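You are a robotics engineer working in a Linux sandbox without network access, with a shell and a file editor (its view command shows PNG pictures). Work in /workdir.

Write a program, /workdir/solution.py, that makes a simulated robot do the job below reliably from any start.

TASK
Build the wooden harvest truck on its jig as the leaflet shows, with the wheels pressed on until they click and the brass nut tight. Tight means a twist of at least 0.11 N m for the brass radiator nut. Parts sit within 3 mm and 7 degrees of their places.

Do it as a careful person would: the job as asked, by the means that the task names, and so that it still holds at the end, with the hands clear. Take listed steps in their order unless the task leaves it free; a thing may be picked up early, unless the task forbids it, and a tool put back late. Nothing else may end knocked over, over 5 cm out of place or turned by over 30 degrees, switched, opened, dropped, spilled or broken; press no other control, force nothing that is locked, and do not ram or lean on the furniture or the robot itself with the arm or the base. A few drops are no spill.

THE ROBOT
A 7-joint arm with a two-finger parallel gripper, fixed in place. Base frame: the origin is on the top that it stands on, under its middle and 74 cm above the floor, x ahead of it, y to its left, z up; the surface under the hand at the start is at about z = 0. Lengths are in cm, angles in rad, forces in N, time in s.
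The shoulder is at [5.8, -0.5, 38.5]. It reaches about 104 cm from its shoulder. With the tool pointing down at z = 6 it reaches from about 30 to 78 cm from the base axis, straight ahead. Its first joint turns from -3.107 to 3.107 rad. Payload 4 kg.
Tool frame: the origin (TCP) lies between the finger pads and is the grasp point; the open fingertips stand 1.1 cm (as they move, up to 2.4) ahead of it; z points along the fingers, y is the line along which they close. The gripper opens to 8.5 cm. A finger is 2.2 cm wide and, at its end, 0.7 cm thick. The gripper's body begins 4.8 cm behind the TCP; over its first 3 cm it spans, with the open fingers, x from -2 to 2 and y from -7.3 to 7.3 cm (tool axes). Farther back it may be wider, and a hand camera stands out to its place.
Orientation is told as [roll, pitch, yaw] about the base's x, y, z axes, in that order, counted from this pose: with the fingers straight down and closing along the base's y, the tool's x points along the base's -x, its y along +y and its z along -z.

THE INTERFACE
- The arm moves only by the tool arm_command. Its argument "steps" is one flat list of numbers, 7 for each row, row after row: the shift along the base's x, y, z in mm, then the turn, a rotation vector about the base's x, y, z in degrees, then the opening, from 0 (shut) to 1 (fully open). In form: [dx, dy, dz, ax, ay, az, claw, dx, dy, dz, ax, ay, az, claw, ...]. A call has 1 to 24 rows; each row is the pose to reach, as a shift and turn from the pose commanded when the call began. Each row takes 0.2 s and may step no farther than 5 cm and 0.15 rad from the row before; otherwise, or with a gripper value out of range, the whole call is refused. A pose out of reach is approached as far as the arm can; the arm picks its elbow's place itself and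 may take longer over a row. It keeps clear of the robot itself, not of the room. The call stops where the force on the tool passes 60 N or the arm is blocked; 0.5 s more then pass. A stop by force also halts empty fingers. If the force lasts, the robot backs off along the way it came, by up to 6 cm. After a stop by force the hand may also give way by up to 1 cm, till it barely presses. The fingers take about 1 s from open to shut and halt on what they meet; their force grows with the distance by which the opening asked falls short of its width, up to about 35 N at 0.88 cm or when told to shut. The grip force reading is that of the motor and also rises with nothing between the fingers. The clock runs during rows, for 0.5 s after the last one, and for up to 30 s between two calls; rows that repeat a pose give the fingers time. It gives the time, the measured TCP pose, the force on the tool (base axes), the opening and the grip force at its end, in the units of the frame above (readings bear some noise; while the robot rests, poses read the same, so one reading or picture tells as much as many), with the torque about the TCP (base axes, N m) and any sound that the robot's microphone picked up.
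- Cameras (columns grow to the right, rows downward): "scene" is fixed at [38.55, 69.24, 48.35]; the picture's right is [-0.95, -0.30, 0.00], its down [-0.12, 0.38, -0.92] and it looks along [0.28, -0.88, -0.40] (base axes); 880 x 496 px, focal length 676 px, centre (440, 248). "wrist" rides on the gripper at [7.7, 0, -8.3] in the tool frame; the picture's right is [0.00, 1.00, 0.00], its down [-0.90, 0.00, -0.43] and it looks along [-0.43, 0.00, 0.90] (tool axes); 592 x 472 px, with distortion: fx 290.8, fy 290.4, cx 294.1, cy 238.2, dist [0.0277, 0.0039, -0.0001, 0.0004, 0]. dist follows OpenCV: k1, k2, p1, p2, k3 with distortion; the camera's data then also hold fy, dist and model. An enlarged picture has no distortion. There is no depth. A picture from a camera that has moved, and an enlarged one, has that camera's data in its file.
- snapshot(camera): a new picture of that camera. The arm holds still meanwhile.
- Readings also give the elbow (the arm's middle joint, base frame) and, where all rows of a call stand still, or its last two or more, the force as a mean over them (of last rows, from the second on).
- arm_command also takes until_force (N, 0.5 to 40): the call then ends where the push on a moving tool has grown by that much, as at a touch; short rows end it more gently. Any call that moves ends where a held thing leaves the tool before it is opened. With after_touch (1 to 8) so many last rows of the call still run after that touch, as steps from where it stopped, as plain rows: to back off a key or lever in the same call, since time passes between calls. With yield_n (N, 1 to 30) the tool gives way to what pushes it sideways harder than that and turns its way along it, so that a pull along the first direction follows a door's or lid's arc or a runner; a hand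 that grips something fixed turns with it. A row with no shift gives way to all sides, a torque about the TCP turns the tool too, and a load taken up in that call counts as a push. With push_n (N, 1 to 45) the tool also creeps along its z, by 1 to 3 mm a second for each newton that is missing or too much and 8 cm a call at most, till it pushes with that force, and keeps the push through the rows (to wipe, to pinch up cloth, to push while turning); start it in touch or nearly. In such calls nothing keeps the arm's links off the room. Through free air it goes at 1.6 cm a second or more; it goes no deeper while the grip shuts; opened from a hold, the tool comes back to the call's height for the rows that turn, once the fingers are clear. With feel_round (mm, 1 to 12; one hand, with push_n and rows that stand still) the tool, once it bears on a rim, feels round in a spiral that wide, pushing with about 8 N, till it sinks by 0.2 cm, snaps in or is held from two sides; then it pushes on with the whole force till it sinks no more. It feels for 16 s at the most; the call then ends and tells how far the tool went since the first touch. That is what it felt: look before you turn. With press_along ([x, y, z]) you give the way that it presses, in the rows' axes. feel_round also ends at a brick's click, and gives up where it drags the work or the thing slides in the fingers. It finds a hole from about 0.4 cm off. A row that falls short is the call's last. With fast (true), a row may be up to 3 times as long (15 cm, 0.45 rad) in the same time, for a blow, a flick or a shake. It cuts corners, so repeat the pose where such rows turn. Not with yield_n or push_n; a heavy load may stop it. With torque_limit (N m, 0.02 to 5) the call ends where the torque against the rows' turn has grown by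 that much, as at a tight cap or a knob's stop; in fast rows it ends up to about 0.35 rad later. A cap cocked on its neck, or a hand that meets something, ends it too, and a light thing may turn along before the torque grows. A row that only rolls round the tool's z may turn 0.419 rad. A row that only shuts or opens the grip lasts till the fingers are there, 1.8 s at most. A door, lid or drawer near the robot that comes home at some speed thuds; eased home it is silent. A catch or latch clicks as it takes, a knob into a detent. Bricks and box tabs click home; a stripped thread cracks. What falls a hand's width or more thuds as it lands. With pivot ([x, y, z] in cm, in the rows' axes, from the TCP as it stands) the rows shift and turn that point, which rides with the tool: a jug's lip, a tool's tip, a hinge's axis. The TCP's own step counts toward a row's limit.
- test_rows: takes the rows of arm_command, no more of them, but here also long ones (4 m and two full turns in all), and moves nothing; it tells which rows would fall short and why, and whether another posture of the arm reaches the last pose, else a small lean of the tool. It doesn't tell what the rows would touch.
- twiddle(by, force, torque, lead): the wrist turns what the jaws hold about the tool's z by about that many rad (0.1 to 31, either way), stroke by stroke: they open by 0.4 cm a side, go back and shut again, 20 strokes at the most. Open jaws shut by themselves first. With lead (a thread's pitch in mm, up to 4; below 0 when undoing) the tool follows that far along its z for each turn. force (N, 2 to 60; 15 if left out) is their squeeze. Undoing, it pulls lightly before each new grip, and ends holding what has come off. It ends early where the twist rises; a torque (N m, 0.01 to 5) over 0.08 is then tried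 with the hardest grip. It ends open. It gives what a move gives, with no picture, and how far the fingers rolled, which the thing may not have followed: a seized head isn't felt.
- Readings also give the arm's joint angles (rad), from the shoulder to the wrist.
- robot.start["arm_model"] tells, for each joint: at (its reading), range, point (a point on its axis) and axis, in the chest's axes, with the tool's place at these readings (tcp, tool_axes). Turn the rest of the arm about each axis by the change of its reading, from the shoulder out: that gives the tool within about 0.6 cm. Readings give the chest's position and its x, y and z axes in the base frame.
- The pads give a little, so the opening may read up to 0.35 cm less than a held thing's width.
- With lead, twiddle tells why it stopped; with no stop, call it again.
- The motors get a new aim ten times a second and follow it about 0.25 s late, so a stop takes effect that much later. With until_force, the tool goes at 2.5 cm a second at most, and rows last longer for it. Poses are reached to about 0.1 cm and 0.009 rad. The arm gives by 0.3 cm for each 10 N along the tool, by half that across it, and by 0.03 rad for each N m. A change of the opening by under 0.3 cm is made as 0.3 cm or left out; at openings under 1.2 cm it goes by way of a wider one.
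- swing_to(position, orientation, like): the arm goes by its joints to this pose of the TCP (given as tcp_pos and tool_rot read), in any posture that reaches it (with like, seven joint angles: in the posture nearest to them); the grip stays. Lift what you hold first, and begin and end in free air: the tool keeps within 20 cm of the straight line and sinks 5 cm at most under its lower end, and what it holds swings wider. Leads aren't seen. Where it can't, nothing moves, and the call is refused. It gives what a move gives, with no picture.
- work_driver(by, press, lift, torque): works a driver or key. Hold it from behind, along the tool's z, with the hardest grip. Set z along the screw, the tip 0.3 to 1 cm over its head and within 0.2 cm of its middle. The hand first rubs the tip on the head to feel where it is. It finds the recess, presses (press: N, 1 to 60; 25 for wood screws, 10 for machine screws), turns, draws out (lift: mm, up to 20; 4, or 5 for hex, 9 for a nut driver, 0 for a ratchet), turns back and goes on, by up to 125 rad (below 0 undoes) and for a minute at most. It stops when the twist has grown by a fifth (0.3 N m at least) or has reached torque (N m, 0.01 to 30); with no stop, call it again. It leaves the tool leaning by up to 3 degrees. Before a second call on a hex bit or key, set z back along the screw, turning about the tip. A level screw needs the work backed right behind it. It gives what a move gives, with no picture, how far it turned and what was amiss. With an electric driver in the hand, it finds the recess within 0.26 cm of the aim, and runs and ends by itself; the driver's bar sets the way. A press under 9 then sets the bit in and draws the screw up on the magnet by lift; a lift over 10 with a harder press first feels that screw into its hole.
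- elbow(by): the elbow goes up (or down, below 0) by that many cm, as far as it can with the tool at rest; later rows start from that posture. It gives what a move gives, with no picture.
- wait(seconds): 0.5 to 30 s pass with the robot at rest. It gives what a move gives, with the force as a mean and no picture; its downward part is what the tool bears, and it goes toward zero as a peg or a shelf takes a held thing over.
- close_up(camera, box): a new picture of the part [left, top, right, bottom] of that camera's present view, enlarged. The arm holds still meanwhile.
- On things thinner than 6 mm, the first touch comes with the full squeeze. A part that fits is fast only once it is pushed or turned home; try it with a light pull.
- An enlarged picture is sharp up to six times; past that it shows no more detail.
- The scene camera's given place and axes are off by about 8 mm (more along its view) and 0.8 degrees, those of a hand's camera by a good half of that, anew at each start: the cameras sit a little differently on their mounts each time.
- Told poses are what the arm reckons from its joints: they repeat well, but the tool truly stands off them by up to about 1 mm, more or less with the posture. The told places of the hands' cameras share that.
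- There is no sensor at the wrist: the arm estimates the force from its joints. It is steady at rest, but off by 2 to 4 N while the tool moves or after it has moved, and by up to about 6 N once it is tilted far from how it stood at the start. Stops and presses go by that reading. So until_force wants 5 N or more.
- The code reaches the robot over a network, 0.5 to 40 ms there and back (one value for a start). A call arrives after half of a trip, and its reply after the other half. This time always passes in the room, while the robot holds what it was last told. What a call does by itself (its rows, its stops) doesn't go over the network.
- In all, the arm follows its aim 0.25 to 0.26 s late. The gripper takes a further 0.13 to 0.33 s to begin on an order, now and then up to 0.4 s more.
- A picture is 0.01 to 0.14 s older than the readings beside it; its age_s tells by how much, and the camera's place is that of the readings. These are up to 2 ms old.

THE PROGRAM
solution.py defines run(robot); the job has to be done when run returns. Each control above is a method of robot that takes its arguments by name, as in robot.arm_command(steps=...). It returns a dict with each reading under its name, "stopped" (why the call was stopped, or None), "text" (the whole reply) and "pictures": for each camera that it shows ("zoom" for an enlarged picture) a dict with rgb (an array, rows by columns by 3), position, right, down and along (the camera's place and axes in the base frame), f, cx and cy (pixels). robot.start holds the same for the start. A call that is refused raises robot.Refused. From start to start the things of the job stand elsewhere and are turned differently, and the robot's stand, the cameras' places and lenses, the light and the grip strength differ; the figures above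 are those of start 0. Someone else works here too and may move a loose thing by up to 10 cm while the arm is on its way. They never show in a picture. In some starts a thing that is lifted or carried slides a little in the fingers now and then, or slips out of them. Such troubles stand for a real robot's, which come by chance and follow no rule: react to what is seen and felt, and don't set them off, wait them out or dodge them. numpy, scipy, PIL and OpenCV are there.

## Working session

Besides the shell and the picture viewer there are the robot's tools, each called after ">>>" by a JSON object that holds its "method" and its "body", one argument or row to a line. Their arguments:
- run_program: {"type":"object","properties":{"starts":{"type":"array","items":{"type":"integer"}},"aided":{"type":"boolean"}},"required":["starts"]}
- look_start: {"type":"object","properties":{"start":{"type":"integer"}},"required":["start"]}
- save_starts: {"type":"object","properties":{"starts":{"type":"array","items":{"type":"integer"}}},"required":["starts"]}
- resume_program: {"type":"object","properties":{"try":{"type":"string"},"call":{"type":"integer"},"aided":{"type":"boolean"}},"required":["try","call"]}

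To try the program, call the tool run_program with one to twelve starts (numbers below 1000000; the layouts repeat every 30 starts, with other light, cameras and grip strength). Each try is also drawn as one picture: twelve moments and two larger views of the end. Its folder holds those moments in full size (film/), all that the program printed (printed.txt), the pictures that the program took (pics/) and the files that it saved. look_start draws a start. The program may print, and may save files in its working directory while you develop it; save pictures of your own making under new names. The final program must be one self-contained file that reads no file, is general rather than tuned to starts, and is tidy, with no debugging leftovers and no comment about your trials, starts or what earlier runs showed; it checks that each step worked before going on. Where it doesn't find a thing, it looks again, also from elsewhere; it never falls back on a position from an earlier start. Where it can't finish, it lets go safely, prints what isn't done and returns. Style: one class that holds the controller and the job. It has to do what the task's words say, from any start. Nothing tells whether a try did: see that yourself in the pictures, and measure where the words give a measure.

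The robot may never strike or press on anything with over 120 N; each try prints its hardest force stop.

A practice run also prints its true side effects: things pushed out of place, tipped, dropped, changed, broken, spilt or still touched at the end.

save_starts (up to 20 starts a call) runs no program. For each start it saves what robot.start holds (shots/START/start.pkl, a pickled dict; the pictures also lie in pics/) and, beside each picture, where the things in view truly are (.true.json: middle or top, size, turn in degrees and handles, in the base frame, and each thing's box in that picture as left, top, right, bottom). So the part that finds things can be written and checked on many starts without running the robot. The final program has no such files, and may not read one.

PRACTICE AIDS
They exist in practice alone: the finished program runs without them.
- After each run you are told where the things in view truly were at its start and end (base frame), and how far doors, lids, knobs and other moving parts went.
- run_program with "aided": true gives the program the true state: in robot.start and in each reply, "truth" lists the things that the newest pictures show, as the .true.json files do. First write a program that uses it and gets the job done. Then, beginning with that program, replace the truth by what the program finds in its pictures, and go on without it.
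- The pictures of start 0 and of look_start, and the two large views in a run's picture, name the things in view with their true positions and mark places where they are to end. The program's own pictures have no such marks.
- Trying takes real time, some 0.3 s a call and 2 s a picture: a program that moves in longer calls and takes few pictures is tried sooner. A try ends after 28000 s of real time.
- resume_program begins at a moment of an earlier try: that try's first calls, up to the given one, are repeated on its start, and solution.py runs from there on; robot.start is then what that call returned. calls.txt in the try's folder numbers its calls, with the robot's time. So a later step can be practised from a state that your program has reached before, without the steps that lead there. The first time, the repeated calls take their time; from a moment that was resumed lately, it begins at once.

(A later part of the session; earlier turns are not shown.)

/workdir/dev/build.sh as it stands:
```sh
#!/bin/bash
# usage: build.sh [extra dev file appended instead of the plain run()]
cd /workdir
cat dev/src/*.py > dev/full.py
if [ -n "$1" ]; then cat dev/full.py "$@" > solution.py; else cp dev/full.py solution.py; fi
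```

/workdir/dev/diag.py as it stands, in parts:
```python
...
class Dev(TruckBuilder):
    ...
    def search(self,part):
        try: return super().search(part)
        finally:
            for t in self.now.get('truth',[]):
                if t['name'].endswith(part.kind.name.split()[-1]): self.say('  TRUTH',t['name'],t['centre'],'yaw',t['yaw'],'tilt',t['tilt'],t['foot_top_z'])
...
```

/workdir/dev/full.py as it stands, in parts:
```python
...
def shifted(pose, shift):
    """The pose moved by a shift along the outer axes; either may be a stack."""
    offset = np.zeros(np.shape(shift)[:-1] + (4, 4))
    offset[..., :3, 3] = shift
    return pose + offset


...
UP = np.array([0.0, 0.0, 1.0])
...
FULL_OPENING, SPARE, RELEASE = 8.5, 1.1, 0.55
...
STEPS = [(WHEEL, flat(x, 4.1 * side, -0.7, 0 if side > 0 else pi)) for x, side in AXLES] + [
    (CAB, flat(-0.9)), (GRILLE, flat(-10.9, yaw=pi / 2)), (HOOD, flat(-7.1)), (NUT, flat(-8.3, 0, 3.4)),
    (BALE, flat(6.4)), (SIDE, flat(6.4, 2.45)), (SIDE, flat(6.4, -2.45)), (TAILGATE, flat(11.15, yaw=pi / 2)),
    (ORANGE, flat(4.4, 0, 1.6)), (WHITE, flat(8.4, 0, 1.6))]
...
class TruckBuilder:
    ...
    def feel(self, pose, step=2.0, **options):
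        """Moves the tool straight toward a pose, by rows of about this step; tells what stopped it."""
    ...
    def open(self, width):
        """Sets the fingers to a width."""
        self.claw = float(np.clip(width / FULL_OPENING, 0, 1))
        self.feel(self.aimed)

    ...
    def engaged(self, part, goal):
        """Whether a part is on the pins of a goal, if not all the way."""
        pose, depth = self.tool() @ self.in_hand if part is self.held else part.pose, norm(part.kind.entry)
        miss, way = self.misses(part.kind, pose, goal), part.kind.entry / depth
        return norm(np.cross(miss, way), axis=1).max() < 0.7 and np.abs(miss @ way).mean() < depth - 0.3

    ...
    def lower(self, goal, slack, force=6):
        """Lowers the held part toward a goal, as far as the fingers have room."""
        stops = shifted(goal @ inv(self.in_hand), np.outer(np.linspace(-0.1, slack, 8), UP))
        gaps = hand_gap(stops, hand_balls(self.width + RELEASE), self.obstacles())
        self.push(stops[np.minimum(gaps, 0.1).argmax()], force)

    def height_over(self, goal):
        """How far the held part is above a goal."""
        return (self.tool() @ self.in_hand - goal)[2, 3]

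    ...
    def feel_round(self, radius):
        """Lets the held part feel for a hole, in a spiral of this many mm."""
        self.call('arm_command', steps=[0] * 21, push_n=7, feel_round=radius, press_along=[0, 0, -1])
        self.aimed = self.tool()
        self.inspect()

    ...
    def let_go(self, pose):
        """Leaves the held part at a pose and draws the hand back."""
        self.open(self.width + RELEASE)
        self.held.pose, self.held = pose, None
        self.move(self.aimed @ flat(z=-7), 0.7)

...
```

>>> {"method": "run_program", "body": {
  "starts": [65,66,67,69,70,72],
  "aided": true
}}

```text
start 65: the simulator could not run this start; take another

start 66: the program ran to its end; ended at 1102 s after 579 calls; force stops 0; side effects: none; picture: runs/044_start66/film.png
truly, at the start (base frame, cm): teal truck hood middle [31.8, 13.6, 1.7], turned -156.0 degrees; teal truck cab middle [18.0, -5.7, 3.3], turned 49.0 degrees; slatted truck side middle [64.6, 23.7, 2.7], turned 67.0 degrees; slatted truck side middle [61.1, 25.2, 2.7], turned 67.0 degrees; cream truck tailgate middle [68.1, 22.2, 2.6], turned 157.0 degrees; silver truck grille middle [71.6, 20.7, 2.9], turned 157.0 degrees; little hay bale middle [38.4, 20.7, 0.8], turned -77.0 degrees; orange wooden pumpkin middle [43.7, 32.3, 2.0], turned 177.0 degrees; white wooden pumpkin middle [84.6, 35.3, 2.0], turned 176.0 degrees; wooden truck wheel middle [37.2, -7.1, 3.3], turned 37.0 degrees; wooden truck wheel middle [34.7, -4.0, 3.3], turned 37.0 degrees; wooden truck wheel middle [32.3, -0.8, 3.3], turned 37.0 degrees; wooden truck wheel middle [29.9, 2.4, 3.3], turned 37.0 degrees; brass radiator nut middle [53.4, 4.2, 0.9], turned -28.0 degrees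; truck leaflet middle [25.0, 33.3, 13.3], turned 50.0 degrees; wooden truck chassis middle [45.9, 13.4, 5.6], turned 45.0 degrees
truly, at the end (base frame, cm): teal truck hood middle [40.8, 8.4, 5.9], turned 44.0 degrees; teal truck cab middle [45.3, 12.7, 7.5], turned 44.0 degrees; slatted truck side middle [48.8, 19.6, 5.1], turned 44.0 degrees; slatted truck side middle [52.2, 16.0, 5.1], turned -136.0 degrees; cream truck tailgate middle [53.9, 21.1, 5.0], turned -135.0 degrees; silver truck grille middle [38.1, 5.8, 5.3], turned 44.0 degrees; little hay bale middle [50.5, 17.8, 5.0], turned -136.0 degrees; orange wooden pumpkin middle [49.0, 16.4, 7.8], turned 44.0 degrees; white wooden pumpkin middle [51.9, 19.2, 7.8], turned 145.0 degrees; wooden truck wheel middle [37.8, 11.3, 3.5], turned 44.0 degrees; wooden truck wheel middle [48.0, 21.1, 3.5], turned -136.0 degrees; wooden truck wheel middle [43.5, 5.3, 3.5], turned 44.0 degrees; wooden truck wheel middle [53.7, 15.2, 3.5], turned -136.0 degrees; brass radiator nut middle [39.9, 7.6, 8.5], turned -170.0 degrees; wooden truck chassis middle [45.9, 13.4, 5.6], turned 44.0 degrees; rail holder middle [66.4, 22.9, 0.9], turned 67.0 degrees
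grille: the grille has slid too far in the fingers
side: the side has slid too far in the fingers
tailgate: the tailgate has slid too far in the fingers
orange pumpkin: the orange pumpkin has slid too far in the fingers
The truck is built.

start 67: the program ran to its end; ended at 1061 s after 546 calls; force stops 0; side effects: none; picture: runs/044_start67/film.png
truly, at the start (base frame, cm): teal truck hood middle [42.5, 34.6, 1.7], turned -121.0 degrees; teal truck cab middle [35.6, 21.1, 3.3], turned 123.0 degrees; slatted truck side middle [35.2, 77.4, 2.7], turned 94.0 degrees; slatted truck side middle [31.4, 77.1, 2.7], turned 94.0 degrees; cream truck tailgate middle [39.0, 77.7, 2.6], turned -176.0 degrees; silver truck grille middle [42.8, 77.9, 2.9], turned -176.0 degrees; little hay bale middle [46.1, 65.4, 0.8], turned -179.0 degrees; orange wooden pumpkin middle [49.8, 59.0, 2.0], turned 17.0 degrees; white wooden pumpkin middle [23.6, 58.6, 2.0], turned 27.0 degrees; wooden truck wheel middle [34.3, 31.8, 3.3], turned 82.0 degrees; wooden truck wheel middle [30.3, 32.3, 3.3], turned 82.0 degrees; wooden truck wheel middle [26.3, 32.9, 3.3], turned 82.0 degrees; wooden truck wheel middle [22.4, 33.4, 3.3], turned 82.0 degrees; brass radiator nut middle [42.1, 10.4, 0.9], turned -173.0 degrees; wheel holder middle [28.3, 32.5, 0.7], turned 82.0 degrees; wooden truck chassis middle [33.0, 51.9, 5.6], turned 90.0 degrees
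truly, at the end (base frame, cm): teal truck hood middle [32.9, 44.8, 5.9], turned 89.0 degrees; teal truck cab middle [33.0, 51.0, 7.5], turned 89.0 degrees; slatted truck side middle [35.6, 58.3, 5.1], turned 89.0 degrees; slatted truck side middle [30.7, 58.4, 5.1], turned 89.0 degrees; cream truck tailgate middle [33.2, 63.1, 5.0], turned 89.0 degrees; silver truck grille middle [32.8, 41.0, 5.3], turned 89.0 degrees; little hay bale middle [33.1, 58.3, 5.0], turned -91.0 degrees; orange wooden pumpkin middle [33.1, 56.3, 7.8], turned 87.0 degrees; white wooden pumpkin middle [33.2, 60.3, 7.8], turned 70.0 degrees; wooden truck wheel middle [28.8, 44.7, 3.5], turned -91.0 degrees; wooden truck wheel middle [29.0, 58.9, 3.5], turned -91.0 degrees; wooden truck wheel middle [37.0, 44.5, 3.5], turned 89.0 degrees; wooden truck wheel middle [37.3, 58.7, 3.5], turned 89.0 degrees; brass radiator nut middle [32.9, 43.6, 8.5], turned 129.0 degrees; wooden truck chassis middle [33.0, 51.9, 5.6], turned 89.0 degrees; rail holder middle [37.1, 77.5, 0.9], turned 95.0 degrees
side: the side has slid too far in the fingers
orange pumpkin: the orange pumpkin has slid too far in the fingers
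white pumpkin: the white pumpkin has slid too far in the fingers
The truck is built.

start 69: the program ran to its end; ended at 1212 s after 630 calls; force stops 0; side effects: none; picture: runs/044_start69/film.png
truly, at the start (base frame, cm): teal truck hood middle [42.7, 17.0, 1.7], turned 87.0 degrees; teal truck cab middle [32.8, -13.0, 3.3], turned 56.0 degrees; slatted truck side middle [75.4, 29.8, 2.7], turned 25.0 degrees; slatted truck side middle [73.8, 33.3, 2.7], turned 25.0 degrees; cream truck tailgate middle [77.0, 26.3, 2.6], turned 115.0 degrees; silver truck grille middle [78.5, 22.9, 2.9], turned 115.0 degrees; little hay bale middle [56.3, -5.5, 0.8], turned 85.0 degrees; orange wooden pumpkin middle [50.1, 29.5, 2.0], turned -118.0 degrees; white wooden pumpkin middle [58.0, 28.4, 2.0], turned 20.0 degrees; wooden truck wheel middle [39.8, -1.1, 3.3], turned 37.0 degrees; wooden truck wheel middle [37.4, 2.1, 3.3], turned 37.0 degrees; wooden truck wheel middle [35.0, 5.4, 3.3], turned 37.0 degrees; wooden truck wheel middle [32.6, 8.6, 3.3], turned 37.0 degrees; brass radiator nut middle [50.9, 22.3, 0.9], turned -95.0 degrees; wheel holder middle [36.1, 3.7, 0.7], turned 37.0 degrees
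truly, at the end (base frame, cm): teal truck hood middle [47.8, 8.4, 5.9], turned 44.0 degrees; teal truck cab middle [52.3, 12.7, 7.5], turned 44.0 degrees; slatted truck side middle [59.2, 16.0, 5.1], turned 44.0 degrees; slatted truck side middle [55.8, 19.6, 5.1], turned 44.0 degrees; cream truck tailgate middle [61.0, 21.1, 5.0], turned -136.0 degrees; silver truck grille middle [45.1, 5.8, 5.3], turned 44.0 degrees; little hay bale middle [57.5, 17.8, 5.0], turned 44.0 degrees; orange wooden pumpkin middle [56.1, 16.4, 7.8], turned -86.0 degrees; white wooden pumpkin middle [59.0, 19.2, 7.8], turned 32.0 degrees; wooden truck wheel middle [44.8, 11.3, 3.5], turned -136.0 degrees; wooden truck wheel middle [55.1, 21.1, 3.5], turned -136.0 degrees; wooden truck wheel middle [50.6, 5.3, 3.5], turned 44.0 degrees; wooden truck wheel middle [60.8, 15.2, 3.5], turned 44.0 degrees; brass radiator nut middle [47.0, 7.6, 8.4], turned 166.0 degrees; wooden truck chassis middle [53.0, 13.4, 5.6], turned 44.0 degrees; rail holder middle [76.2, 28.1, 0.9], turned 25.0 degrees
grille: the grille has slid too far in the fingers
side: the side has slid too far in the fingers
side: the side has slid too far in the fingers
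tailgate: the tailgate has slid too far in the fingers
orange pumpkin: the orange pumpkin has slid too far in the fingers
The truck is built.

start 70: the program ran to its end; ended at 1227 s after 628 calls; force stops 0; side effects: none; picture: runs/044_start70/film.png
truly, at the start (base frame, cm): teal truck hood middle [79.9, 13.2, 1.7], turned 85.0 degrees; teal truck cab middle [82.3, 45.6, 3.3], turned 165.0 degrees; slatted truck side middle [19.7, 39.5, 2.7], turned 171.0 degrees; slatted truck side middle [19.1, 35.8, 2.7], turned 171.0 degrees; cream truck tailgate middle [20.3, 43.3, 2.6], turned -99.0 degrees; silver truck grille middle [20.9, 47.0, 2.9], turned -99.0 degrees; little hay bale middle [54.8, 23.6, 0.8], turned 125.0 degrees; orange wooden pumpkin middle [47.9, 46.1, 2.0], turned 78.0 degrees; white wooden pumpkin middle [0.8, 30.6, 2.0], turned -23.0 degrees; wooden truck wheel middle [69.8, 42.2, 3.3], turned 167.0 degrees; wooden truck wheel middle [68.9, 38.3, 3.3], turned 167.0 degrees; wooden truck wheel middle [68.0, 34.4, 3.3], turned 167.0 degrees; wooden truck wheel middle [67.1, 30.5, 3.3], turned 167.0 degrees; brass radiator nut middle [44.8, 21.7, 0.9], turned -162.0 degrees; truck leaflet middle [47.8, 3.9, 13.3], turned -175.0 degrees; wooden truck chassis middle [48.1, 33.0, 5.6], turned 180.0 degrees
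truly, at the end (base frame, cm): teal truck hood middle [55.2, 33.0, 5.9], turned 180.0 degrees; teal truck cab middle [49.0, 33.0, 7.5], turned 180.0 degrees; slatted truck side middle [41.8, 30.6, 5.1], turned 180.0 degrees; slatted truck side middle [41.8, 35.5, 5.1], turned 0.0 degrees; cream truck tailgate middle [37.0, 33.0, 5.0], turned 0.0 degrees; silver truck grille middle [59.0, 33.0, 5.3], turned -180.0 degrees; little hay bale middle [41.7, 33.0, 5.0], turned 1.0 degrees; orange wooden pumpkin middle [43.7, 33.0, 7.8], turned 5.0 degrees; white wooden pumpkin middle [39.7, 33.0, 7.8], turned -177.0 degrees; wooden truck wheel middle [41.2, 37.2, 3.5], turned -180.0 degrees; wooden truck wheel middle [55.4, 37.2, 3.5], turned -180.0 degrees; wooden truck wheel middle [41.2, 28.9, 3.5], turned -180.0 degrees; wooden truck wheel middle [55.4, 28.9, 3.5], turned 0.0 degrees; brass radiator nut middle [56.4, 33.0, 8.5], turned -78.0 degrees; wooden truck chassis middle [48.1, 33.0, 5.6], turned -180.0 degrees; rail holder middle [20.0, 41.4, 0.9], turned 171.0 degrees
grille: the grille has slid too far in the fingers
side: the side has slid too far in the fingers
side: the side has slid too far in the fingers
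tailgate: the tailgate has slid too far in the fingers
orange pumpkin: the orange pumpkin has slid too far in the fingers
The truck is built.

start 72: the program ran to its end; ended at 1314 s after 651 calls; force stops 0; side effects: none; picture: runs/044_start72/film.png
truly, at the start (base frame, cm): teal truck hood middle [39.7, -6.6, 1.7], turned -51.0 degrees; teal truck cab middle [27.7, -3.8, 3.3], turned 12.0 degrees; slatted truck side middle [72.6, 38.7, 2.7], turned 43.0 degrees; slatted truck side middle [70.0, 41.5, 2.7], turned 43.0 degrees; cream truck tailgate middle [75.2, 35.9, 2.6], turned 133.0 degrees; silver truck grille middle [77.7, 33.1, 2.9], turned 133.0 degrees; little hay bale middle [49.7, 28.5, 0.8], turned -65.0 degrees; orange wooden pumpkin middle [81.7, 53.0, 2.0], turned 121.0 degrees; white wooden pumpkin middle [54.2, 44.6, 2.0], turned -163.0 degrees; wooden truck wheel middle [37.8, 4.0, 3.3], turned 47.0 degrees; wooden truck wheel middle [34.9, 6.7, 3.3], turned 47.0 degrees; wooden truck wheel middle [32.0, 9.5, 3.3], turned 47.0 degrees; wooden truck wheel middle [29.1, 12.2, 3.3], turned 47.0 degrees; brass radiator nut middle [42.0, 23.1, 0.9], turned -145.0 degrees; truck leaflet middle [25.9, 31.9, 13.3], turned 45.0 degrees; wheel holder middle [33.3, 8.0, 0.7], turned 47.0 degrees
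truly, at the end (base frame, cm): teal truck hood middle [47.9, 15.4, 5.9], turned 45.0 degrees; teal truck cab middle [52.2, 19.8, 7.5], turned 44.0 degrees; slatted truck side middle [59.2, 23.2, 5.1], turned -136.0 degrees; slatted truck side middle [55.7, 26.7, 5.1], turned -136.0 degrees; cream truck tailgate middle [60.8, 28.3, 5.0], turned -135.0 degrees; silver truck grille middle [45.2, 12.7, 5.3], turned 44.0 degrees; little hay bale middle [57.4, 25.0, 5.0], turned -135.0 degrees; orange wooden pumpkin middle [56.0, 23.5, 7.8], turned -149.0 degrees; white wooden pumpkin middle [58.9, 26.3, 7.8], turned 33.0 degrees; wooden truck wheel middle [44.8, 18.2, 3.5], turned -135.0 degrees; wooden truck wheel middle [54.9, 28.2, 3.5], turned -135.0 degrees; wooden truck wheel middle [50.6, 12.4, 3.5], turned 45.0 degrees; wooden truck wheel middle [60.7, 22.4, 3.5], turned 45.0 degrees; brass radiator nut middle [47.0, 14.6, 8.4], turned -19.0 degrees; wooden truck chassis middle [52.9, 20.4, 5.6], turned 45.0 degrees; rail holder middle [73.9, 37.3, 0.9], turned 42.0 degrees
grille: the grille has slid too far in the fingers
side: the side has slid too far in the fingers
side: the side has slid too far in the fingers
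tailgate: the tailgate has slid too far in the fingers
tailgate: the arm falls short
orange pumpkin: the orange pumpkin has slid too far in the fingers
The truck is built.
```

```bash
cd /workdir; rm -rf dev/src_v8; cp -r dev/src dev/src_v8; for r in 66 67 69 70 72; do echo "== $r"; grep "SLIDE\|put_down\|UNSEEN\|MISS.*False\|posed\|review\|falls short\|does not" runs/044_start$r/diag.txt | awk '/SLIDE/{f=1} f' | sed 's/array(//g; s/  */ /g' | cut -c1-100 | paste -sd'|' | sed 's/\[[0-9]* [0-9]*\] //g' | fold -w 220; done; grep -n "" runs/044_start72/diag.txt | grep -B12 -A8 "falls short" | cut -c1-170
```

```text
== 66
SLIDE up grille 0.64 late|put_down grille up +z0 tilt 0|SLIDE up side 0.35 late|SLIDE up side 0.60 late|put_down side up +z0 tilt 8|SLIDE up tailgate 0.35 late|put_down tailgate up +z0 tilt 0|SLIDE up orange pumpkin 0.35
 late|put_down orange pumpkin up +z0 tilt 1|SLIDE up white pumpkin 0.59 early|put_down white pumpkin up +z0 tilt 32
== 67
SLIDE up grille 0.35 late|SLIDE up side 0.85 late|put_down side up +z0 tilt 25|SLIDE up side 0.35 early|put_down side up +z0 tilt 24|SLIDE up tailgate 0.60 early|put_down tailgate up +z0 tilt 32|SLIDE up orange pumpkin 0
.56 late|put_down orange pumpkin up +z0 tilt 7|SLIDE up white pumpkin 0.55 late|put_down white pumpkin up +z0 tilt 1
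== 69
SLIDE up grille 0.66 late|put_down grille up +z0 tilt 8|SLIDE up side 0.35 late|put_down side up +z0 tilt 8|SLIDE up side 0.60 late|put_down side up +z0 tilt 0|review |SLIDE up tailgate 0.35 late|put_down tailgate up +z0
 tilt 8|SLIDE up orange pumpkin 0.35 late|put_down orange pumpkin up +z0 tilt 1|SLIDE up white pumpkin 0.55 early|put_down white pumpkin up +z0 tilt 0
== 70
SLIDE up grille 0.65 late|put_down grille up +z0 tilt 0|put_down hood up +z0 tilt 8|SLIDE up side 0.35 late|put_down side up +z0 tilt 8|SLIDE up side 0.60 late|put_down side up +z0 tilt 8|SLIDE up tailgate 0.35 late|put_
down tailgate up +z0 tilt 0|SLIDE up orange pumpkin 0.35 late|put_down orange pumpkin up +z0 tilt 1|SLIDE up white pumpkin 0.55 early|put_down white pumpkin up +z0 tilt 0
== 72
SLIDE up grille 0.67 late|put_down grille up +z0 tilt 16|SLIDE up side 0.35 late|put_down side up +z0 tilt 8|SLIDE up side 0.60 late|put_down side up +z0 tilt 8|SLIDE up tailgate 0.35 late|put_down tailgate up +z0 tilt 1
6|SETBACK in insert the arm falls short at [62.23, 26.81, 14.38] op 1.27|review |posed 166 4 views tailgate spot [61.02 28.13 5.5 ] ('at', [60.81, 28.27, 5.5 ]), 'on truc|put_down orange pumpkin up +z0 tilt 41|SLIDE up o
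range pumpkin 0.35 late|put_down orange pumpkin up +z0 tilt 1|SLIDE up white pumpkin 0.55 early|put_down white pumpkin up +z0 tilt 0
306:[493 1002]   fit 153 tailgate [-0.    0.02 -0.02] [-0. -0.  0.] q 0.99
307:[498 1008]   inspect 154 tailgate [-0.01  0.03 -0.02] [0.  0.2 0.1] 
308:[498 1008] insert tailgate up +z0 tilt 16
309:[501 1015]   inspect 155 tailgate [ 0.   -0.01  0.01] [ 0.  -0.3 -0.2] 
310:[502 1015]   fit 156 chassis [0.02 0.03 0.06] [-0. -0.  0.] q 0.76
311:[504 1019]   inspect 157 tailgate [ 0.01 -0.   -0.02] [ 0.1 -0.2  0.1] 
312:[505 1019]   fit 158 chassis [0.02 0.03 0.01] [ 0.   0.  -0.1] q 0.81
313:[506 1020] set_on_pins  home [61.02 28.17  4.21]
314:[507 1022]     arm_command [61.39 27.83  9.04] F [-1.  -0.5 -2.9] op 0.68 stopped in row 9: the force on the tool changed by as much as was aske | 
315:[508 1022]   inspect 159 tailgate [-0.01  0.    0.01] [-0.   0.2 -0.1] 
316:[509 1040]     arm_command [61.26 28.    8.11] F [ 0.4 -1.8  3.5] op 0.72  | 
317:[510 1040]   inspect 160 tailgate [0.   0.01 0.01] [-0.  -0.3 -0. ] 
318:[512 1044] SETBACK in insert the arm falls short at [62.23, 26.81, 14.38] op 1.27
319:[512 1044] recover tailgate
320:[514 1047] review 
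321:[518 1054]   fit 161 orange pumpkin [-0.02  0.02 -0.02] [ 0. -0.  0.] q 0.90
322:[521 1057]   fit 162 white pumpkin [-0.05 -0.02 -0.03] [0. 0. 0.] q 0.89
323:[522 1058] study tailgate
324:[534 1084]   posed 166 4 views tailgate spot [61.02 28.13  5.5 ] ('at', array([60.81, 28.27,  5.5 ]), 'on truck', array([11.08,  0.22,  1.3 ]), '+z0') q 0.98 16s
325:[534 1084]   TRUTH cream truck tailgate [60.8, 28.3, 5.0] yaw -135.0 tilt 0 [3.1, 6.8]
326:[534 1084] ===== orange pumpkin
```

```bash
cd /workdir && cat > dev/resume.txt <<'EOF'
044_start72 508
d.loud=True
ocall=d.call
def call(c,**a):
    st=ocall(c,**a); r=d.now
    print(c,np.array(a.get('steps',[0]*7))[-7:].round(2),'->',r['tcp_pos'],r['tool_rot'],'F',r['wrist_force'],'op',r['opening'],[l[:200] for l in r['text'].split('\n')[11:] if 'chest' not in l],[(t['centre'],t['yaw']) for t in r.get('truth',[]) if 'chassis' in t['name'] or 'tailg' in t['name']])
    return st
d.call=call
place=STEPS[0][1]
goal=d.chassis@place; goal[:3,3]=[61.02,28.17,4.21]
d.call('wait',seconds=0.5)
d.lower(goal,0.55,12); print(d.height_over(goal))
if not d.engaged(d.held,goal): d.feel_round(4)
d.let_go(goal)
EOF
dev/build.sh dev/diag.py dev/resume.py; grep -h -A3 "set_on_pins" runs/03[12]_*/diag.txt runs/040_*/diag.txt runs/044*/diag.txt | grep -c set_on_pins; python - <<'EOF'
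import re,glob
for f in sorted(glob.glob('/workdir/runs/03[12]_*/diag.txt')+glob.glob('/workdir/runs/04[04]_*/diag.txt')):
    L=open(f).read().split('\n')
    for i,l in enumerate(L):
        if 'set_on_pins  home' in l:
            blk=[]
            for m in L[i+1:]:
                if 'arm_command' in m or 'inspect' in m: blk.append(m)
                else: break
            A=[m for m in blk if 'arm_command' in m]
            if len(A)>1:
                nm=[re.search(r'inspect \d+ (.*?) \[',m)[1] for m in blk if 'inspect' in m]
                print(f[14:25],nm[0] if nm else '',l[l.index('home'):],' > '.join(re.search(r'\[\d+ (\d+)\]',a)[1]+re.search(r'arm_command (\[.*?\])',a)[1]+('S' if 'stopped' in a else '') for a in A))
EOF
```

```text
375
031_start0/ hood home [ 62.43 -15.85   4.15] 352[ 63.52 -16.96   9.97] > 358[ 63.54 -16.95   7.6 ]
031_start0/ bale home [52.81 -6.2   4.29] 672[50.71 -4.05  9.34] > 677[50.76 -4.1   6.94]
031_start1/ hood home [55.27 -8.53  4.3 ] 380[56.4  -9.66 10.1 ] > 385[56.41 -9.68  7.74]
031_start1/ bale home [45.76  1.11  4.27] 628[47.37 -0.54  8.94] > 634[47.39 -0.53  6.58]
031_start11 hood home [ 39.85 -27.92   4.23] 418[ 39.88 -27.91  10.35] > 424[ 39.87 -27.89   7.94]
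031_start11 bale home [ 53.36 -28.     4.23] 687[ 51.01 -27.95   8.91] > 692[ 51.06 -28.01   6.66]
031_start12 hood home [47.88 15.47  4.28] 509[47.99 15.56 10.36] > 514[47.99 15.54  7.98]
031_start12 bale home [57.54 25.02  4.25] 763[55.87 23.39  8.92] > 768[55.9  23.35  6.68]
031_start15 hood home [44.34 11.86  4.22] 452[44.41 11.89 10.34] > 458[44.37 11.88  7.96]
031_start15 bale home [54.03 21.34  4.22] 758[52.31 19.74  8.97] > 763[52.34 19.74  6.66]
031_start16 hood home [ 62.3  -15.77   4.29] 370[ 61.89 -15.33  10.44] > 375[ 61.91 -15.36   8.02]
031_start16 bale home [52.83 -6.16  4.26] 667[51.23 -4.49  9.7 ] > 672[51.22 -4.49  7.26]
031_start18 hood home [60.21 18.02  4.29] 461[59.99 18.05 10.31] > 466[59.99 17.99  7.94]
031_start18 bale home [46.73 18.    4.25] 706[44.41 18.03  9.68] > 711[44.42 18.    7.24]
031_start19 hood home [44.29 18.88  4.27] 371[44.19 18.76 10.39] > 376[44.24 18.75  8.08]
031_start19 bale home [53.99 28.34  4.26] 635[52.28 26.7   9.  ] > 640[52.35 26.72  6.63]
031_start19 tailgate home [57.4  31.66  4.22] 867[56.6  32.53  9.02]S > 870[56.46 32.55  8.34]S
031_start5/ hood home [ 62.39 -15.79   4.25] 501[ 62.39 -15.78  10.34] > 506[ 62.42 -15.78   7.99]
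031_start5/ bale home [52.8  -6.11  4.3 ] 822[53.06 -6.41  9.9 ] > 827[53.06 -6.44  7.5 ]
031_start6/ hood home [40.74  8.35  4.3 ] 375[40.79  8.36 10.4 ] > 380[40.8   8.35  7.95]
031_start6/ bale home [50.39 17.85  4.32] 632[52.2  19.63  9.61] > 637[52.19 19.6   7.19]
032_start32 hood home [ 60.18 -12.14   4.25] 403[ 60.12 -12.04  10.85]S > 404[ 60.13 -12.04  10.85] > 406[ 60.12 -12.04  10.85]S
032_start32 hood home [ 60.16 -12.15   4.2 ] 472[ 61.75 -12.04  10.12] > 478[ 61.76 -12.15   7.77]
032_start32 bale home [ 46.58 -12.06   4.28] 762[ 44.24 -11.98   9.67] > 767[ 44.29 -11.98   7.26]
032_start33 hood home [51.16 34.08  4.29] 361[51.3  34.25 10.99]S > 362[51.31 34.25 10.99] > 365[51.38 34.28 10.44]S
032_start33 bale home [41.44 24.6   4.28] 622[39.66 22.83  9.54] > 627[39.69 22.89  7.2 ]
032_start34 hood home [ 60.28 -11.89   4.23] 530[ 62.03 -11.91  11.36]S > 538[ 61.94 -12.1    7.2 ]S
032_start34 bale home [ 46.73 -12.08   4.27] 835[ 44.39 -12.08   9.65] > 841[ 44.45 -12.09   7.23]
032_start35 hood home [ 62.38 -15.72   4.25] 434[ 62.42 -15.71  10.31] > 439[ 62.43 -15.72   7.87]
032_start35 bale home [52.77 -6.09  4.23] 704[54.38 -7.73  9.  ] > 709[54.41 -7.72  6.68]
032_start37 hood home [32.95 44.91  4.29] 393[33.   44.91 10.28] > 398[33.01 44.93  7.92]
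032_start37 bale home [33.09 58.45  4.31] 645[33.03 57.97  9.82] > 650[33.03 57.98  7.49]
032_start37 tailgate home [33.02 63.16  4.23] 763[32.07 63.25  9.19]S > 768[32.13 62.99  8.46]S
032_start38 hood home [32.96 44.73  4.25] 652[32.92 44.67 10.38] > 658[32.94 44.65  8.02]
032_start38 bale home [33.05 58.25  4.23] 902[33.07 60.55  9.71] > 908[33.08 60.56  7.32]
032_start38 tailgate home [33.14 63.13  4.17] 1341[33.2  62.66  8.78]S > 1356[33.06 62.98  8.07]S
032_start39 hood home [47.91  8.3   4.25] 425[47.96  8.32 10.31] > 431[47.96  8.31  7.92]
032_start39 bale home [57.48 17.84  4.24] 681[55.73 16.19  9.63] > 686[55.78 16.16  7.33]
032_start40 hood home [55.25 32.91  4.25] 437[55.01 32.98 10.32] > 442[55.04 32.92  7.88]
032_start40 bale home [41.72 33.04  4.25] 686[39.39 33.06  9.64] > 692[39.37 33.08  7.28]
032_start43 hood home [55.32 32.96  4.27] 369[55.28 33.01 10.78]S > 370[55.25 33.   10.52] > 375[55.22 33.01  8.08]
032_start43 bale home [41.7  33.14  4.25] 656[44.04 33.02  9.04] > 661[44.01 33.05  6.7 ]
032_start43 tailgate home [37.03 33.22  4.25] 749[37.   33.19  8.94]S > 754[36.93 32.8   8.23]S
032_start44 hood home [55.19 -7.13  4.2 ] 348[55.69 -7.11 11.12]S > 350[55.71 -7.11 11.11] > 352[55.69 -7.11 11.11]S
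032_start44 hood home [55.13 -7.06  4.2 ] 418[56.72 -7.14 10.2 ] > 424[56.76 -7.09  7.75]
032_start44 bale home [41.63 -7.06  4.25] 681[39.34 -7.06  9.62] > 687[39.29 -7.04  7.23]
032_start45 hood home [44.31 11.88  4.25] 354[44.35 11.89 10.34] > 360[44.35 11.89  7.92]
032_start45 bale home [53.98 21.33  4.26] 629[52.31 19.68  8.99] > 635[52.32 19.69  6.64]
032_start47 hood home [29.82 55.3   4.25] 401[29.79 55.29 10.37] > 406[29.82 55.29  7.95]
032_start47 bale home [20.3  45.82  4.24] 680[18.67 44.16  9.7 ] > 685[18.66 44.18  7.29]
040_start36 hood home [40.81  8.31  4.24] 440[39.65  7.21 10.06] > 446[39.62  7.2   7.67]
040_start36 bale home [50.49 17.83  4.27] 712[52.32 19.53  9.53] > 717[52.34 19.62  7.15]
040_start41 hood home [ 39.83 -27.86   4.23] 407[ 39.84 -27.95  10.83]S > 408[ 39.86 -27.96  10.83] > 411[ 39.92 -27.96  10.63]S > 418[ 39.71 -27.86   7.52]S
040_start41 bale home [ 53.26 -27.98   4.22] 690[ 55.55 -28.07   9.73] > 695[ 55.58 -28.07   7.31]
040_start42 hood home [47.92 15.47  4.26] 430[48.05 15.57 10.4 ] > 436[48.04 15.64  7.96]
040_start42 bale home [57.62 24.93  4.26] 776[55.99 23.34  8.95] > 781[55.99 23.3   6.63]
040_start46 hood home [ 62.36 -15.68   4.26] 447[ 62.09 -15.39  10.24] > 452[ 62.1 -15.4   7.9]
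040_start46 bale home [52.9  -6.09  4.24] 833[51.31 -4.42  9.66] > 838[51.33 -4.41  7.24]
040_start48 hood home [60.17 18.    4.3 ] 483[59.93 18.   10.44] > 488[59.94 17.98  8.04]
040_start48 bale home [46.63 18.06  4.26] 781[48.94 18.06  9.  ] > 786[48.94 18.04  6.66]
040_start49 hood home [44.55 18.98  4.2 ] 360[44.58 19.06 10.82]S > 361[44.6  19.07 10.81] > 367[44.49 19.07  8.02]
040_start49 bale home [54.16 28.39  4.2 ] 651[55.84 30.04  9.56] > 656[55.79 30.03  7.22]
040_start60 hood home [ 62.4  -15.83   4.12] 374[ 63.63 -17.02  10.31]S > 375[ 63.64 -17.02  10.3 ] > 377[ 63.64 -17.01  10.24]S > 396[ 63.65 -16.91   7.28]
040_start60 bale home [52.84 -6.25  4.24] 669[53.36 -6.8   9.81] > 674[53.33 -6.77  7.42]
040_start60 orange pumpkin home [54.28 -7.67  5.79] 798[54.31 -7.68  9.37]S > 815[54.1  -7.67  9.33]
040_start60 orange pumpkin home [54.21 -7.64  5.77] 820[54.09 -7.61  9.34]S > 837[54.07 -7.49  9.35]
040_start60 orange pumpkin home [54.2  -7.69  5.78] 840[54.02 -7.59  9.36]S > 857[53.99 -7.51  9.37]
040_start60 orange pumpkin home [54.22 -7.7   5.79] 861[54.03 -7.56  9.35]S > 878[54.1  -7.72  9.36]
040_start61 hood home [55.31 -8.58  4.28] 377[56.36 -9.72 10.15] > 382[56.38 -9.68  7.75]
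040_start61 bale home [45.9   1.02  4.24] 648[44.3   2.69  9.69] > 653[44.29  2.71  7.31]
040_start62 hood home [ 60.18 -12.01   4.23] 504[ 60.16 -12.01  10.82]S > 505[ 60.16 -12.    10.44] > 510[ 60.11 -11.96   8.  ]
040_start62 bale home [ 46.7  -11.89   4.23] 802[ 44.34 -11.86   9.71] > 808[ 44.34 -11.88   7.22]
040_start63 hood home [51.09 34.08  4.26] 513[51.15 34.21 10.45] > 518[51.12 34.22  8.03]
040_start63 bale home [41.43 24.64  4.31] 800[39.7  22.84  9.59] > 806[39.71 22.83  7.18]
040_start64 hood home [ 60.26 -12.09   4.14] 362[ 61.86 -12.05   9.93] > 367[ 61.86 -12.06   7.5 ]
040_start64 bale home [ 46.76 -11.88   4.25] 679[ 44.5  -11.85   9.65] > 684[ 44.47 -11.92   7.26]
040_start68 hood home [32.99 44.81  4.27] 606[32.97 44.86 10.28] > 611[32.97 44.84  7.92]
040_start68 bale home [33.   58.27  4.25] 890[33.02 55.98  8.95] > 896[33.01 55.94  6.57]
040_start68 tailgate home [33.05 63.09  4.06] 1065[33.09 62.53  8.46]S > 1083[32.84 62.4   7.52]
044_start66 hood home [40.87  8.3   4.27] 450[40.96  8.34 10.32] > 455[40.94  8.33  7.87]
044_start66 bale home [50.5  17.83  4.28] 711[52.32 19.63  9.48] > 717[52.35 19.6   7.11]
044_start67 hood home [32.94 44.75  4.27] 386[32.96 44.8  10.31] > 391[32.96 44.78  7.85]
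044_start67 bale home [33.16 58.37  4.31] 667[33.13 57.92  9.84] > 672[33.15 57.9   7.5 ]
044_start69 hood home [47.88  8.31  4.26] 486[47.86  8.34 10.31] > 492[47.92  8.34  8.  ]
044_start69 bale home [57.58 17.77  4.23] 777[55.88 16.21  8.95] > 783[55.93 16.23  6.64]
044_start70 hood home [55.37 32.92  4.26] 490[55.29 32.9  11.01]S > 492[55.31 32.89 10.33] > 498[55.32 32.92  7.97]
044_start70 bale home [41.93 33.01  4.26] 775[39.63 32.99  9.67] > 780[39.62 32.99  7.3 ]
044_start72 hood home [47.85 15.37  4.27] 490[47.99 15.55 10.44] > 495[48.   15.5   7.99]
044_start72 bale home [57.61 24.89  4.24] 761[55.94 23.29  8.97] > 766[55.97 23.28  6.66]
044_start72 tailgate home [61.02 28.17  4.21] 1022[61.39 27.83  9.04]S > 1040[61.26 28.    8.11]
```

>>> {"method": "resume_program", "body": {
  "try": "044_start72",
  "call": 508,
  "aided": true
}}

```text
start 72: the program ran to its end; ended at 1029 s after 4 calls; force stops 0; side effects: none; picture: runs/045_start72/film.png
truly, at the start (base frame, cm): teal truck hood middle [39.7, -6.6, 1.7], turned -51.0 degrees; teal truck cab middle [27.7, -3.8, 3.3], turned 12.0 degrees; slatted truck side middle [72.6, 38.7, 2.7], turned 43.0 degrees; slatted truck side middle [70.0, 41.5, 2.7], turned 43.0 degrees; cream truck tailgate middle [75.2, 35.9, 2.6], turned 133.0 degrees; silver truck grille middle [77.7, 33.1, 2.9], turned 133.0 degrees; little hay bale middle [49.7, 28.5, 0.8], turned -65.0 degrees; orange wooden pumpkin middle [81.7, 53.0, 2.0], turned 121.0 degrees; white wooden pumpkin middle [54.2, 44.6, 2.0], turned -163.0 degrees; wooden truck wheel middle [37.8, 4.0, 3.3], turned 47.0 degrees; wooden truck wheel middle [34.9, 6.7, 3.3], turned 47.0 degrees; wooden truck wheel middle [32.0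, 9.5, 3.3], turned 47.0 degrees; wooden truck wheel middle [29.1, 12.2, 3.3], turned 47.0 degrees; brass radiator nut middle [42.0, 23.1, 0.9], turned -145.0 degrees; truck leaflet middle [25.9, 31.9, 13.3], turned 45.0 degrees; wheel holder middle [33.3, 8.0, 0.7], turned 47.0 degrees
truly, at the end (base frame, cm): teal truck hood middle [47.8, 15.5, 5.9], turned 44.0 degrees; teal truck cab middle [52.3, 19.8, 7.5], turned 44.0 degrees; slatted truck side middle [59.3, 23.1, 5.1], turned -136.0 degrees; slatted truck side middle [55.9, 26.6, 5.1], turned -136.0 degrees; cream truck tailgate middle [61.0, 28.2, 5.0], turned -136.0 degrees; silver truck grille middle [45.1, 12.8, 5.3], turned 43.0 degrees; little hay bale middle [57.6, 24.9, 5.0], turned -136.0 degrees; orange wooden pumpkin middle [81.7, 53.0, 2.0], turned 121.0 degrees; white wooden pumpkin middle [54.2, 44.6, 2.0], turned -163.0 degrees; wooden truck wheel middle [44.9, 18.3, 3.5], turned -136.0 degrees; wooden truck wheel middle [55.1, 28.2, 3.5], turned -136.0 degrees; wooden truck wheel middle [50.6, 12.4, 3.5], turned 44.0 degrees; wooden truck wheel middle [60.8, 22.3, 3.5], turned 44.0 degrees; brass radiator nut middle [47.0, 14.7, 8.4], turned -20.0 degrees; wooden truck chassis middle [53.0, 20.4, 5.6], turned 44.0 degrees; rail holder middle [73.9, 37.3, 0.9], turned 42.0 degrees
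wait [0 0 0 0 0 0 0] -> [61.36, 27.83, 9.02] [0.0, 0.284, -0.808] F [-1.1, -0.6, -3.0] op 0.68 [] [([61.0, 28.2, 5.9], -136.0), ([53.0, 20.4, 5.6], 44.0)]
arm_command [-0.13 -0.38 -4.43  0.09 -0.12  0.04  0.  ] -> [61.36, 27.82, 8.61] [0.0, 0.284, -0.808] F [-1.4, -1.0, 0.7] op 0.68 [] [([61.0, 28.2, 5.4], -136.0), ([53.0, 20.4, 5.6], 44.0)]
0.5534111003848805
arm_command [0.   0.   0.   0.   0.   0.   0.15] -> [61.33, 27.76, 8.56] [0.007, 0.288, -0.804] F [-1.3, 0.0, -0.4] op 1.27 [] [([61.0, 28.2, 5.0], -136.0), ([53.0, 20.4, 5.6], 44.0)]
arm_command [ 13.42 -14.28  67.2    0.     0.     0.     0.15] -> [62.73, 26.34, 15.31] [0.009, 0.288, -0.806] F [0.1, -0.4, -4.3] op 1.27 [] [([61.0, 28.2, 5.0], -136.0), ([53.0, 20.4, 5.6], 44.0)]
```

```bash
cd /workdir && python - <<'EOF'
s=open('dev/resume.txt').read()
i=s.index("d.call('wait'")
open('dev/resume.txt','w').write(s[:i]+"d.feel_round(4)\nd.feel(d.aimed)\nd.open(d.width+RELEASE)\nd.held=None\nprint('aimed',d.aimed[:3,3]); d.feel(shifted(d.aimed,3*UP),0.7)\n")
EOF
```

```text
(no output)
```

>>> {"method": "resume_program", "body": {
  "try": "044_start72",
  "call": 508,
  "aided": true
}}

```text
start 72: the program ran to its end; ended at 1043 s after 5 calls; force stops 0; side effects: none; picture: runs/046_start72/film.png
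truly, at the start (base frame, cm): teal truck hood middle [39.7, -6.6, 1.7], turned -51.0 degrees; teal truck cab middle [27.7, -3.8, 3.3], turned 12.0 degrees; slatted truck side middle [72.6, 38.7, 2.7], turned 43.0 degrees; slatted truck side middle [70.0, 41.5, 2.7], turned 43.0 degrees; cream truck tailgate middle [75.2, 35.9, 2.6], turned 133.0 degrees; silver truck grille middle [77.7, 33.1, 2.9], turned 133.0 degrees; little hay bale middle [49.7, 28.5, 0.8], turned -65.0 degrees; orange wooden pumpkin middle [81.7, 53.0, 2.0], turned 121.0 degrees; white wooden pumpkin middle [54.2, 44.6, 2.0], turned -163.0 degrees; wooden truck wheel middle [37.8, 4.0, 3.3], turned 47.0 degrees; wooden truck wheel middle [34.9, 6.7, 3.3], turned 47.0 degrees; wooden truck wheel middle [32.0, 9.5, 3.3], turned 47.0 degrees; wooden truck wheel middle [29.1, 12.2, 3.3], turned 47.0 degrees; brass radiator nut middle [42.0, 23.1, 0.9], turned -145.0 degrees; truck leaflet middle [25.9, 31.9, 13.3], turned 45.0 degrees; wheel holder middle [33.3, 8.0, 0.7], turned 47.0 degrees
truly, at the end (base frame, cm): teal truck hood middle [47.8, 15.5, 5.9], turned 44.0 degrees; teal truck cab middle [52.3, 19.8, 7.5], turned 44.0 degrees; slatted truck side middle [59.3, 23.1, 5.1], turned -136.0 degrees; slatted truck side middle [55.8, 26.6, 5.1], turned -136.0 degrees; cream truck tailgate middle [61.0, 28.2, 5.0], turned -136.0 degrees; silver truck grille middle [45.1, 12.8, 5.3], turned 43.0 degrees; little hay bale middle [57.5, 24.9, 5.0], turned -138.0 degrees; orange wooden pumpkin middle [81.7, 53.0, 2.0], turned 121.0 degrees; white wooden pumpkin middle [54.2, 44.6, 2.0], turned -163.0 degrees; wooden truck wheel middle [44.8, 18.3, 3.5], turned -136.0 degrees; wooden truck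 wheel middle [55.0, 28.2, 3.5], turned -136.0 degrees; wooden truck wheel middle [50.6, 12.4, 3.5], turned 44.0 degrees; wooden truck wheel middle [60.8, 22.2, 3.5], turned 44.0 degrees; brass radiator nut middle [47.0, 14.7, 8.4], turned -19.0 degrees; wooden truck chassis middle [53.0, 20.4, 5.6], turned 44.0 degrees; rail holder middle [73.9, 37.3, 0.9], turned 42.0 degrees
arm_command [0 0 0 0 0 0 0] -> [61.43, 27.91, 8.14] [-0.011, 0.279, -0.81] F [-1.1, 1.5, 1.9] op 0.72 ['the tool went since the first touch: [0.06, 0.08, -0.26]'] [([61.1, 28.2, 5.0], -136.0), ([53.0, 20.4, 5.6], 44.0)]
arm_command [0. 0. 0. 0. 0. 0. 0.] -> [61.43, 27.91, 8.14] [-0.011, 0.279, -0.81] F [-1.1, 1.5, 1.9] op 0.72 [] [([61.1, 28.2, 5.0], -136.0), ([53.0, 20.4, 5.6], 44.0)]
arm_command [0.   0.   0.   0.   0.   0.   0.15] -> [61.45, 27.92, 8.17] [-0.009, 0.277, -0.81] F [0.3, 1.8, -2.0] op 1.33 [] [([61.1, 28.2, 5.0], -136.0), ([53.0, 20.4, 5.6], 44.0)]
aimed [61.43 27.91  8.14]
arm_command [ 0.    0.   30.    0.    0.    0.    0.15] -> [61.31, 27.72, 10.85] [-0.016, 0.276, -0.817] F [-2.2, 1.7, -1.9] op 1.27 [] [([61.0, 28.2, 5.0], -136.0), ([53.0, 20.4, 5.6], 44.0)]
```

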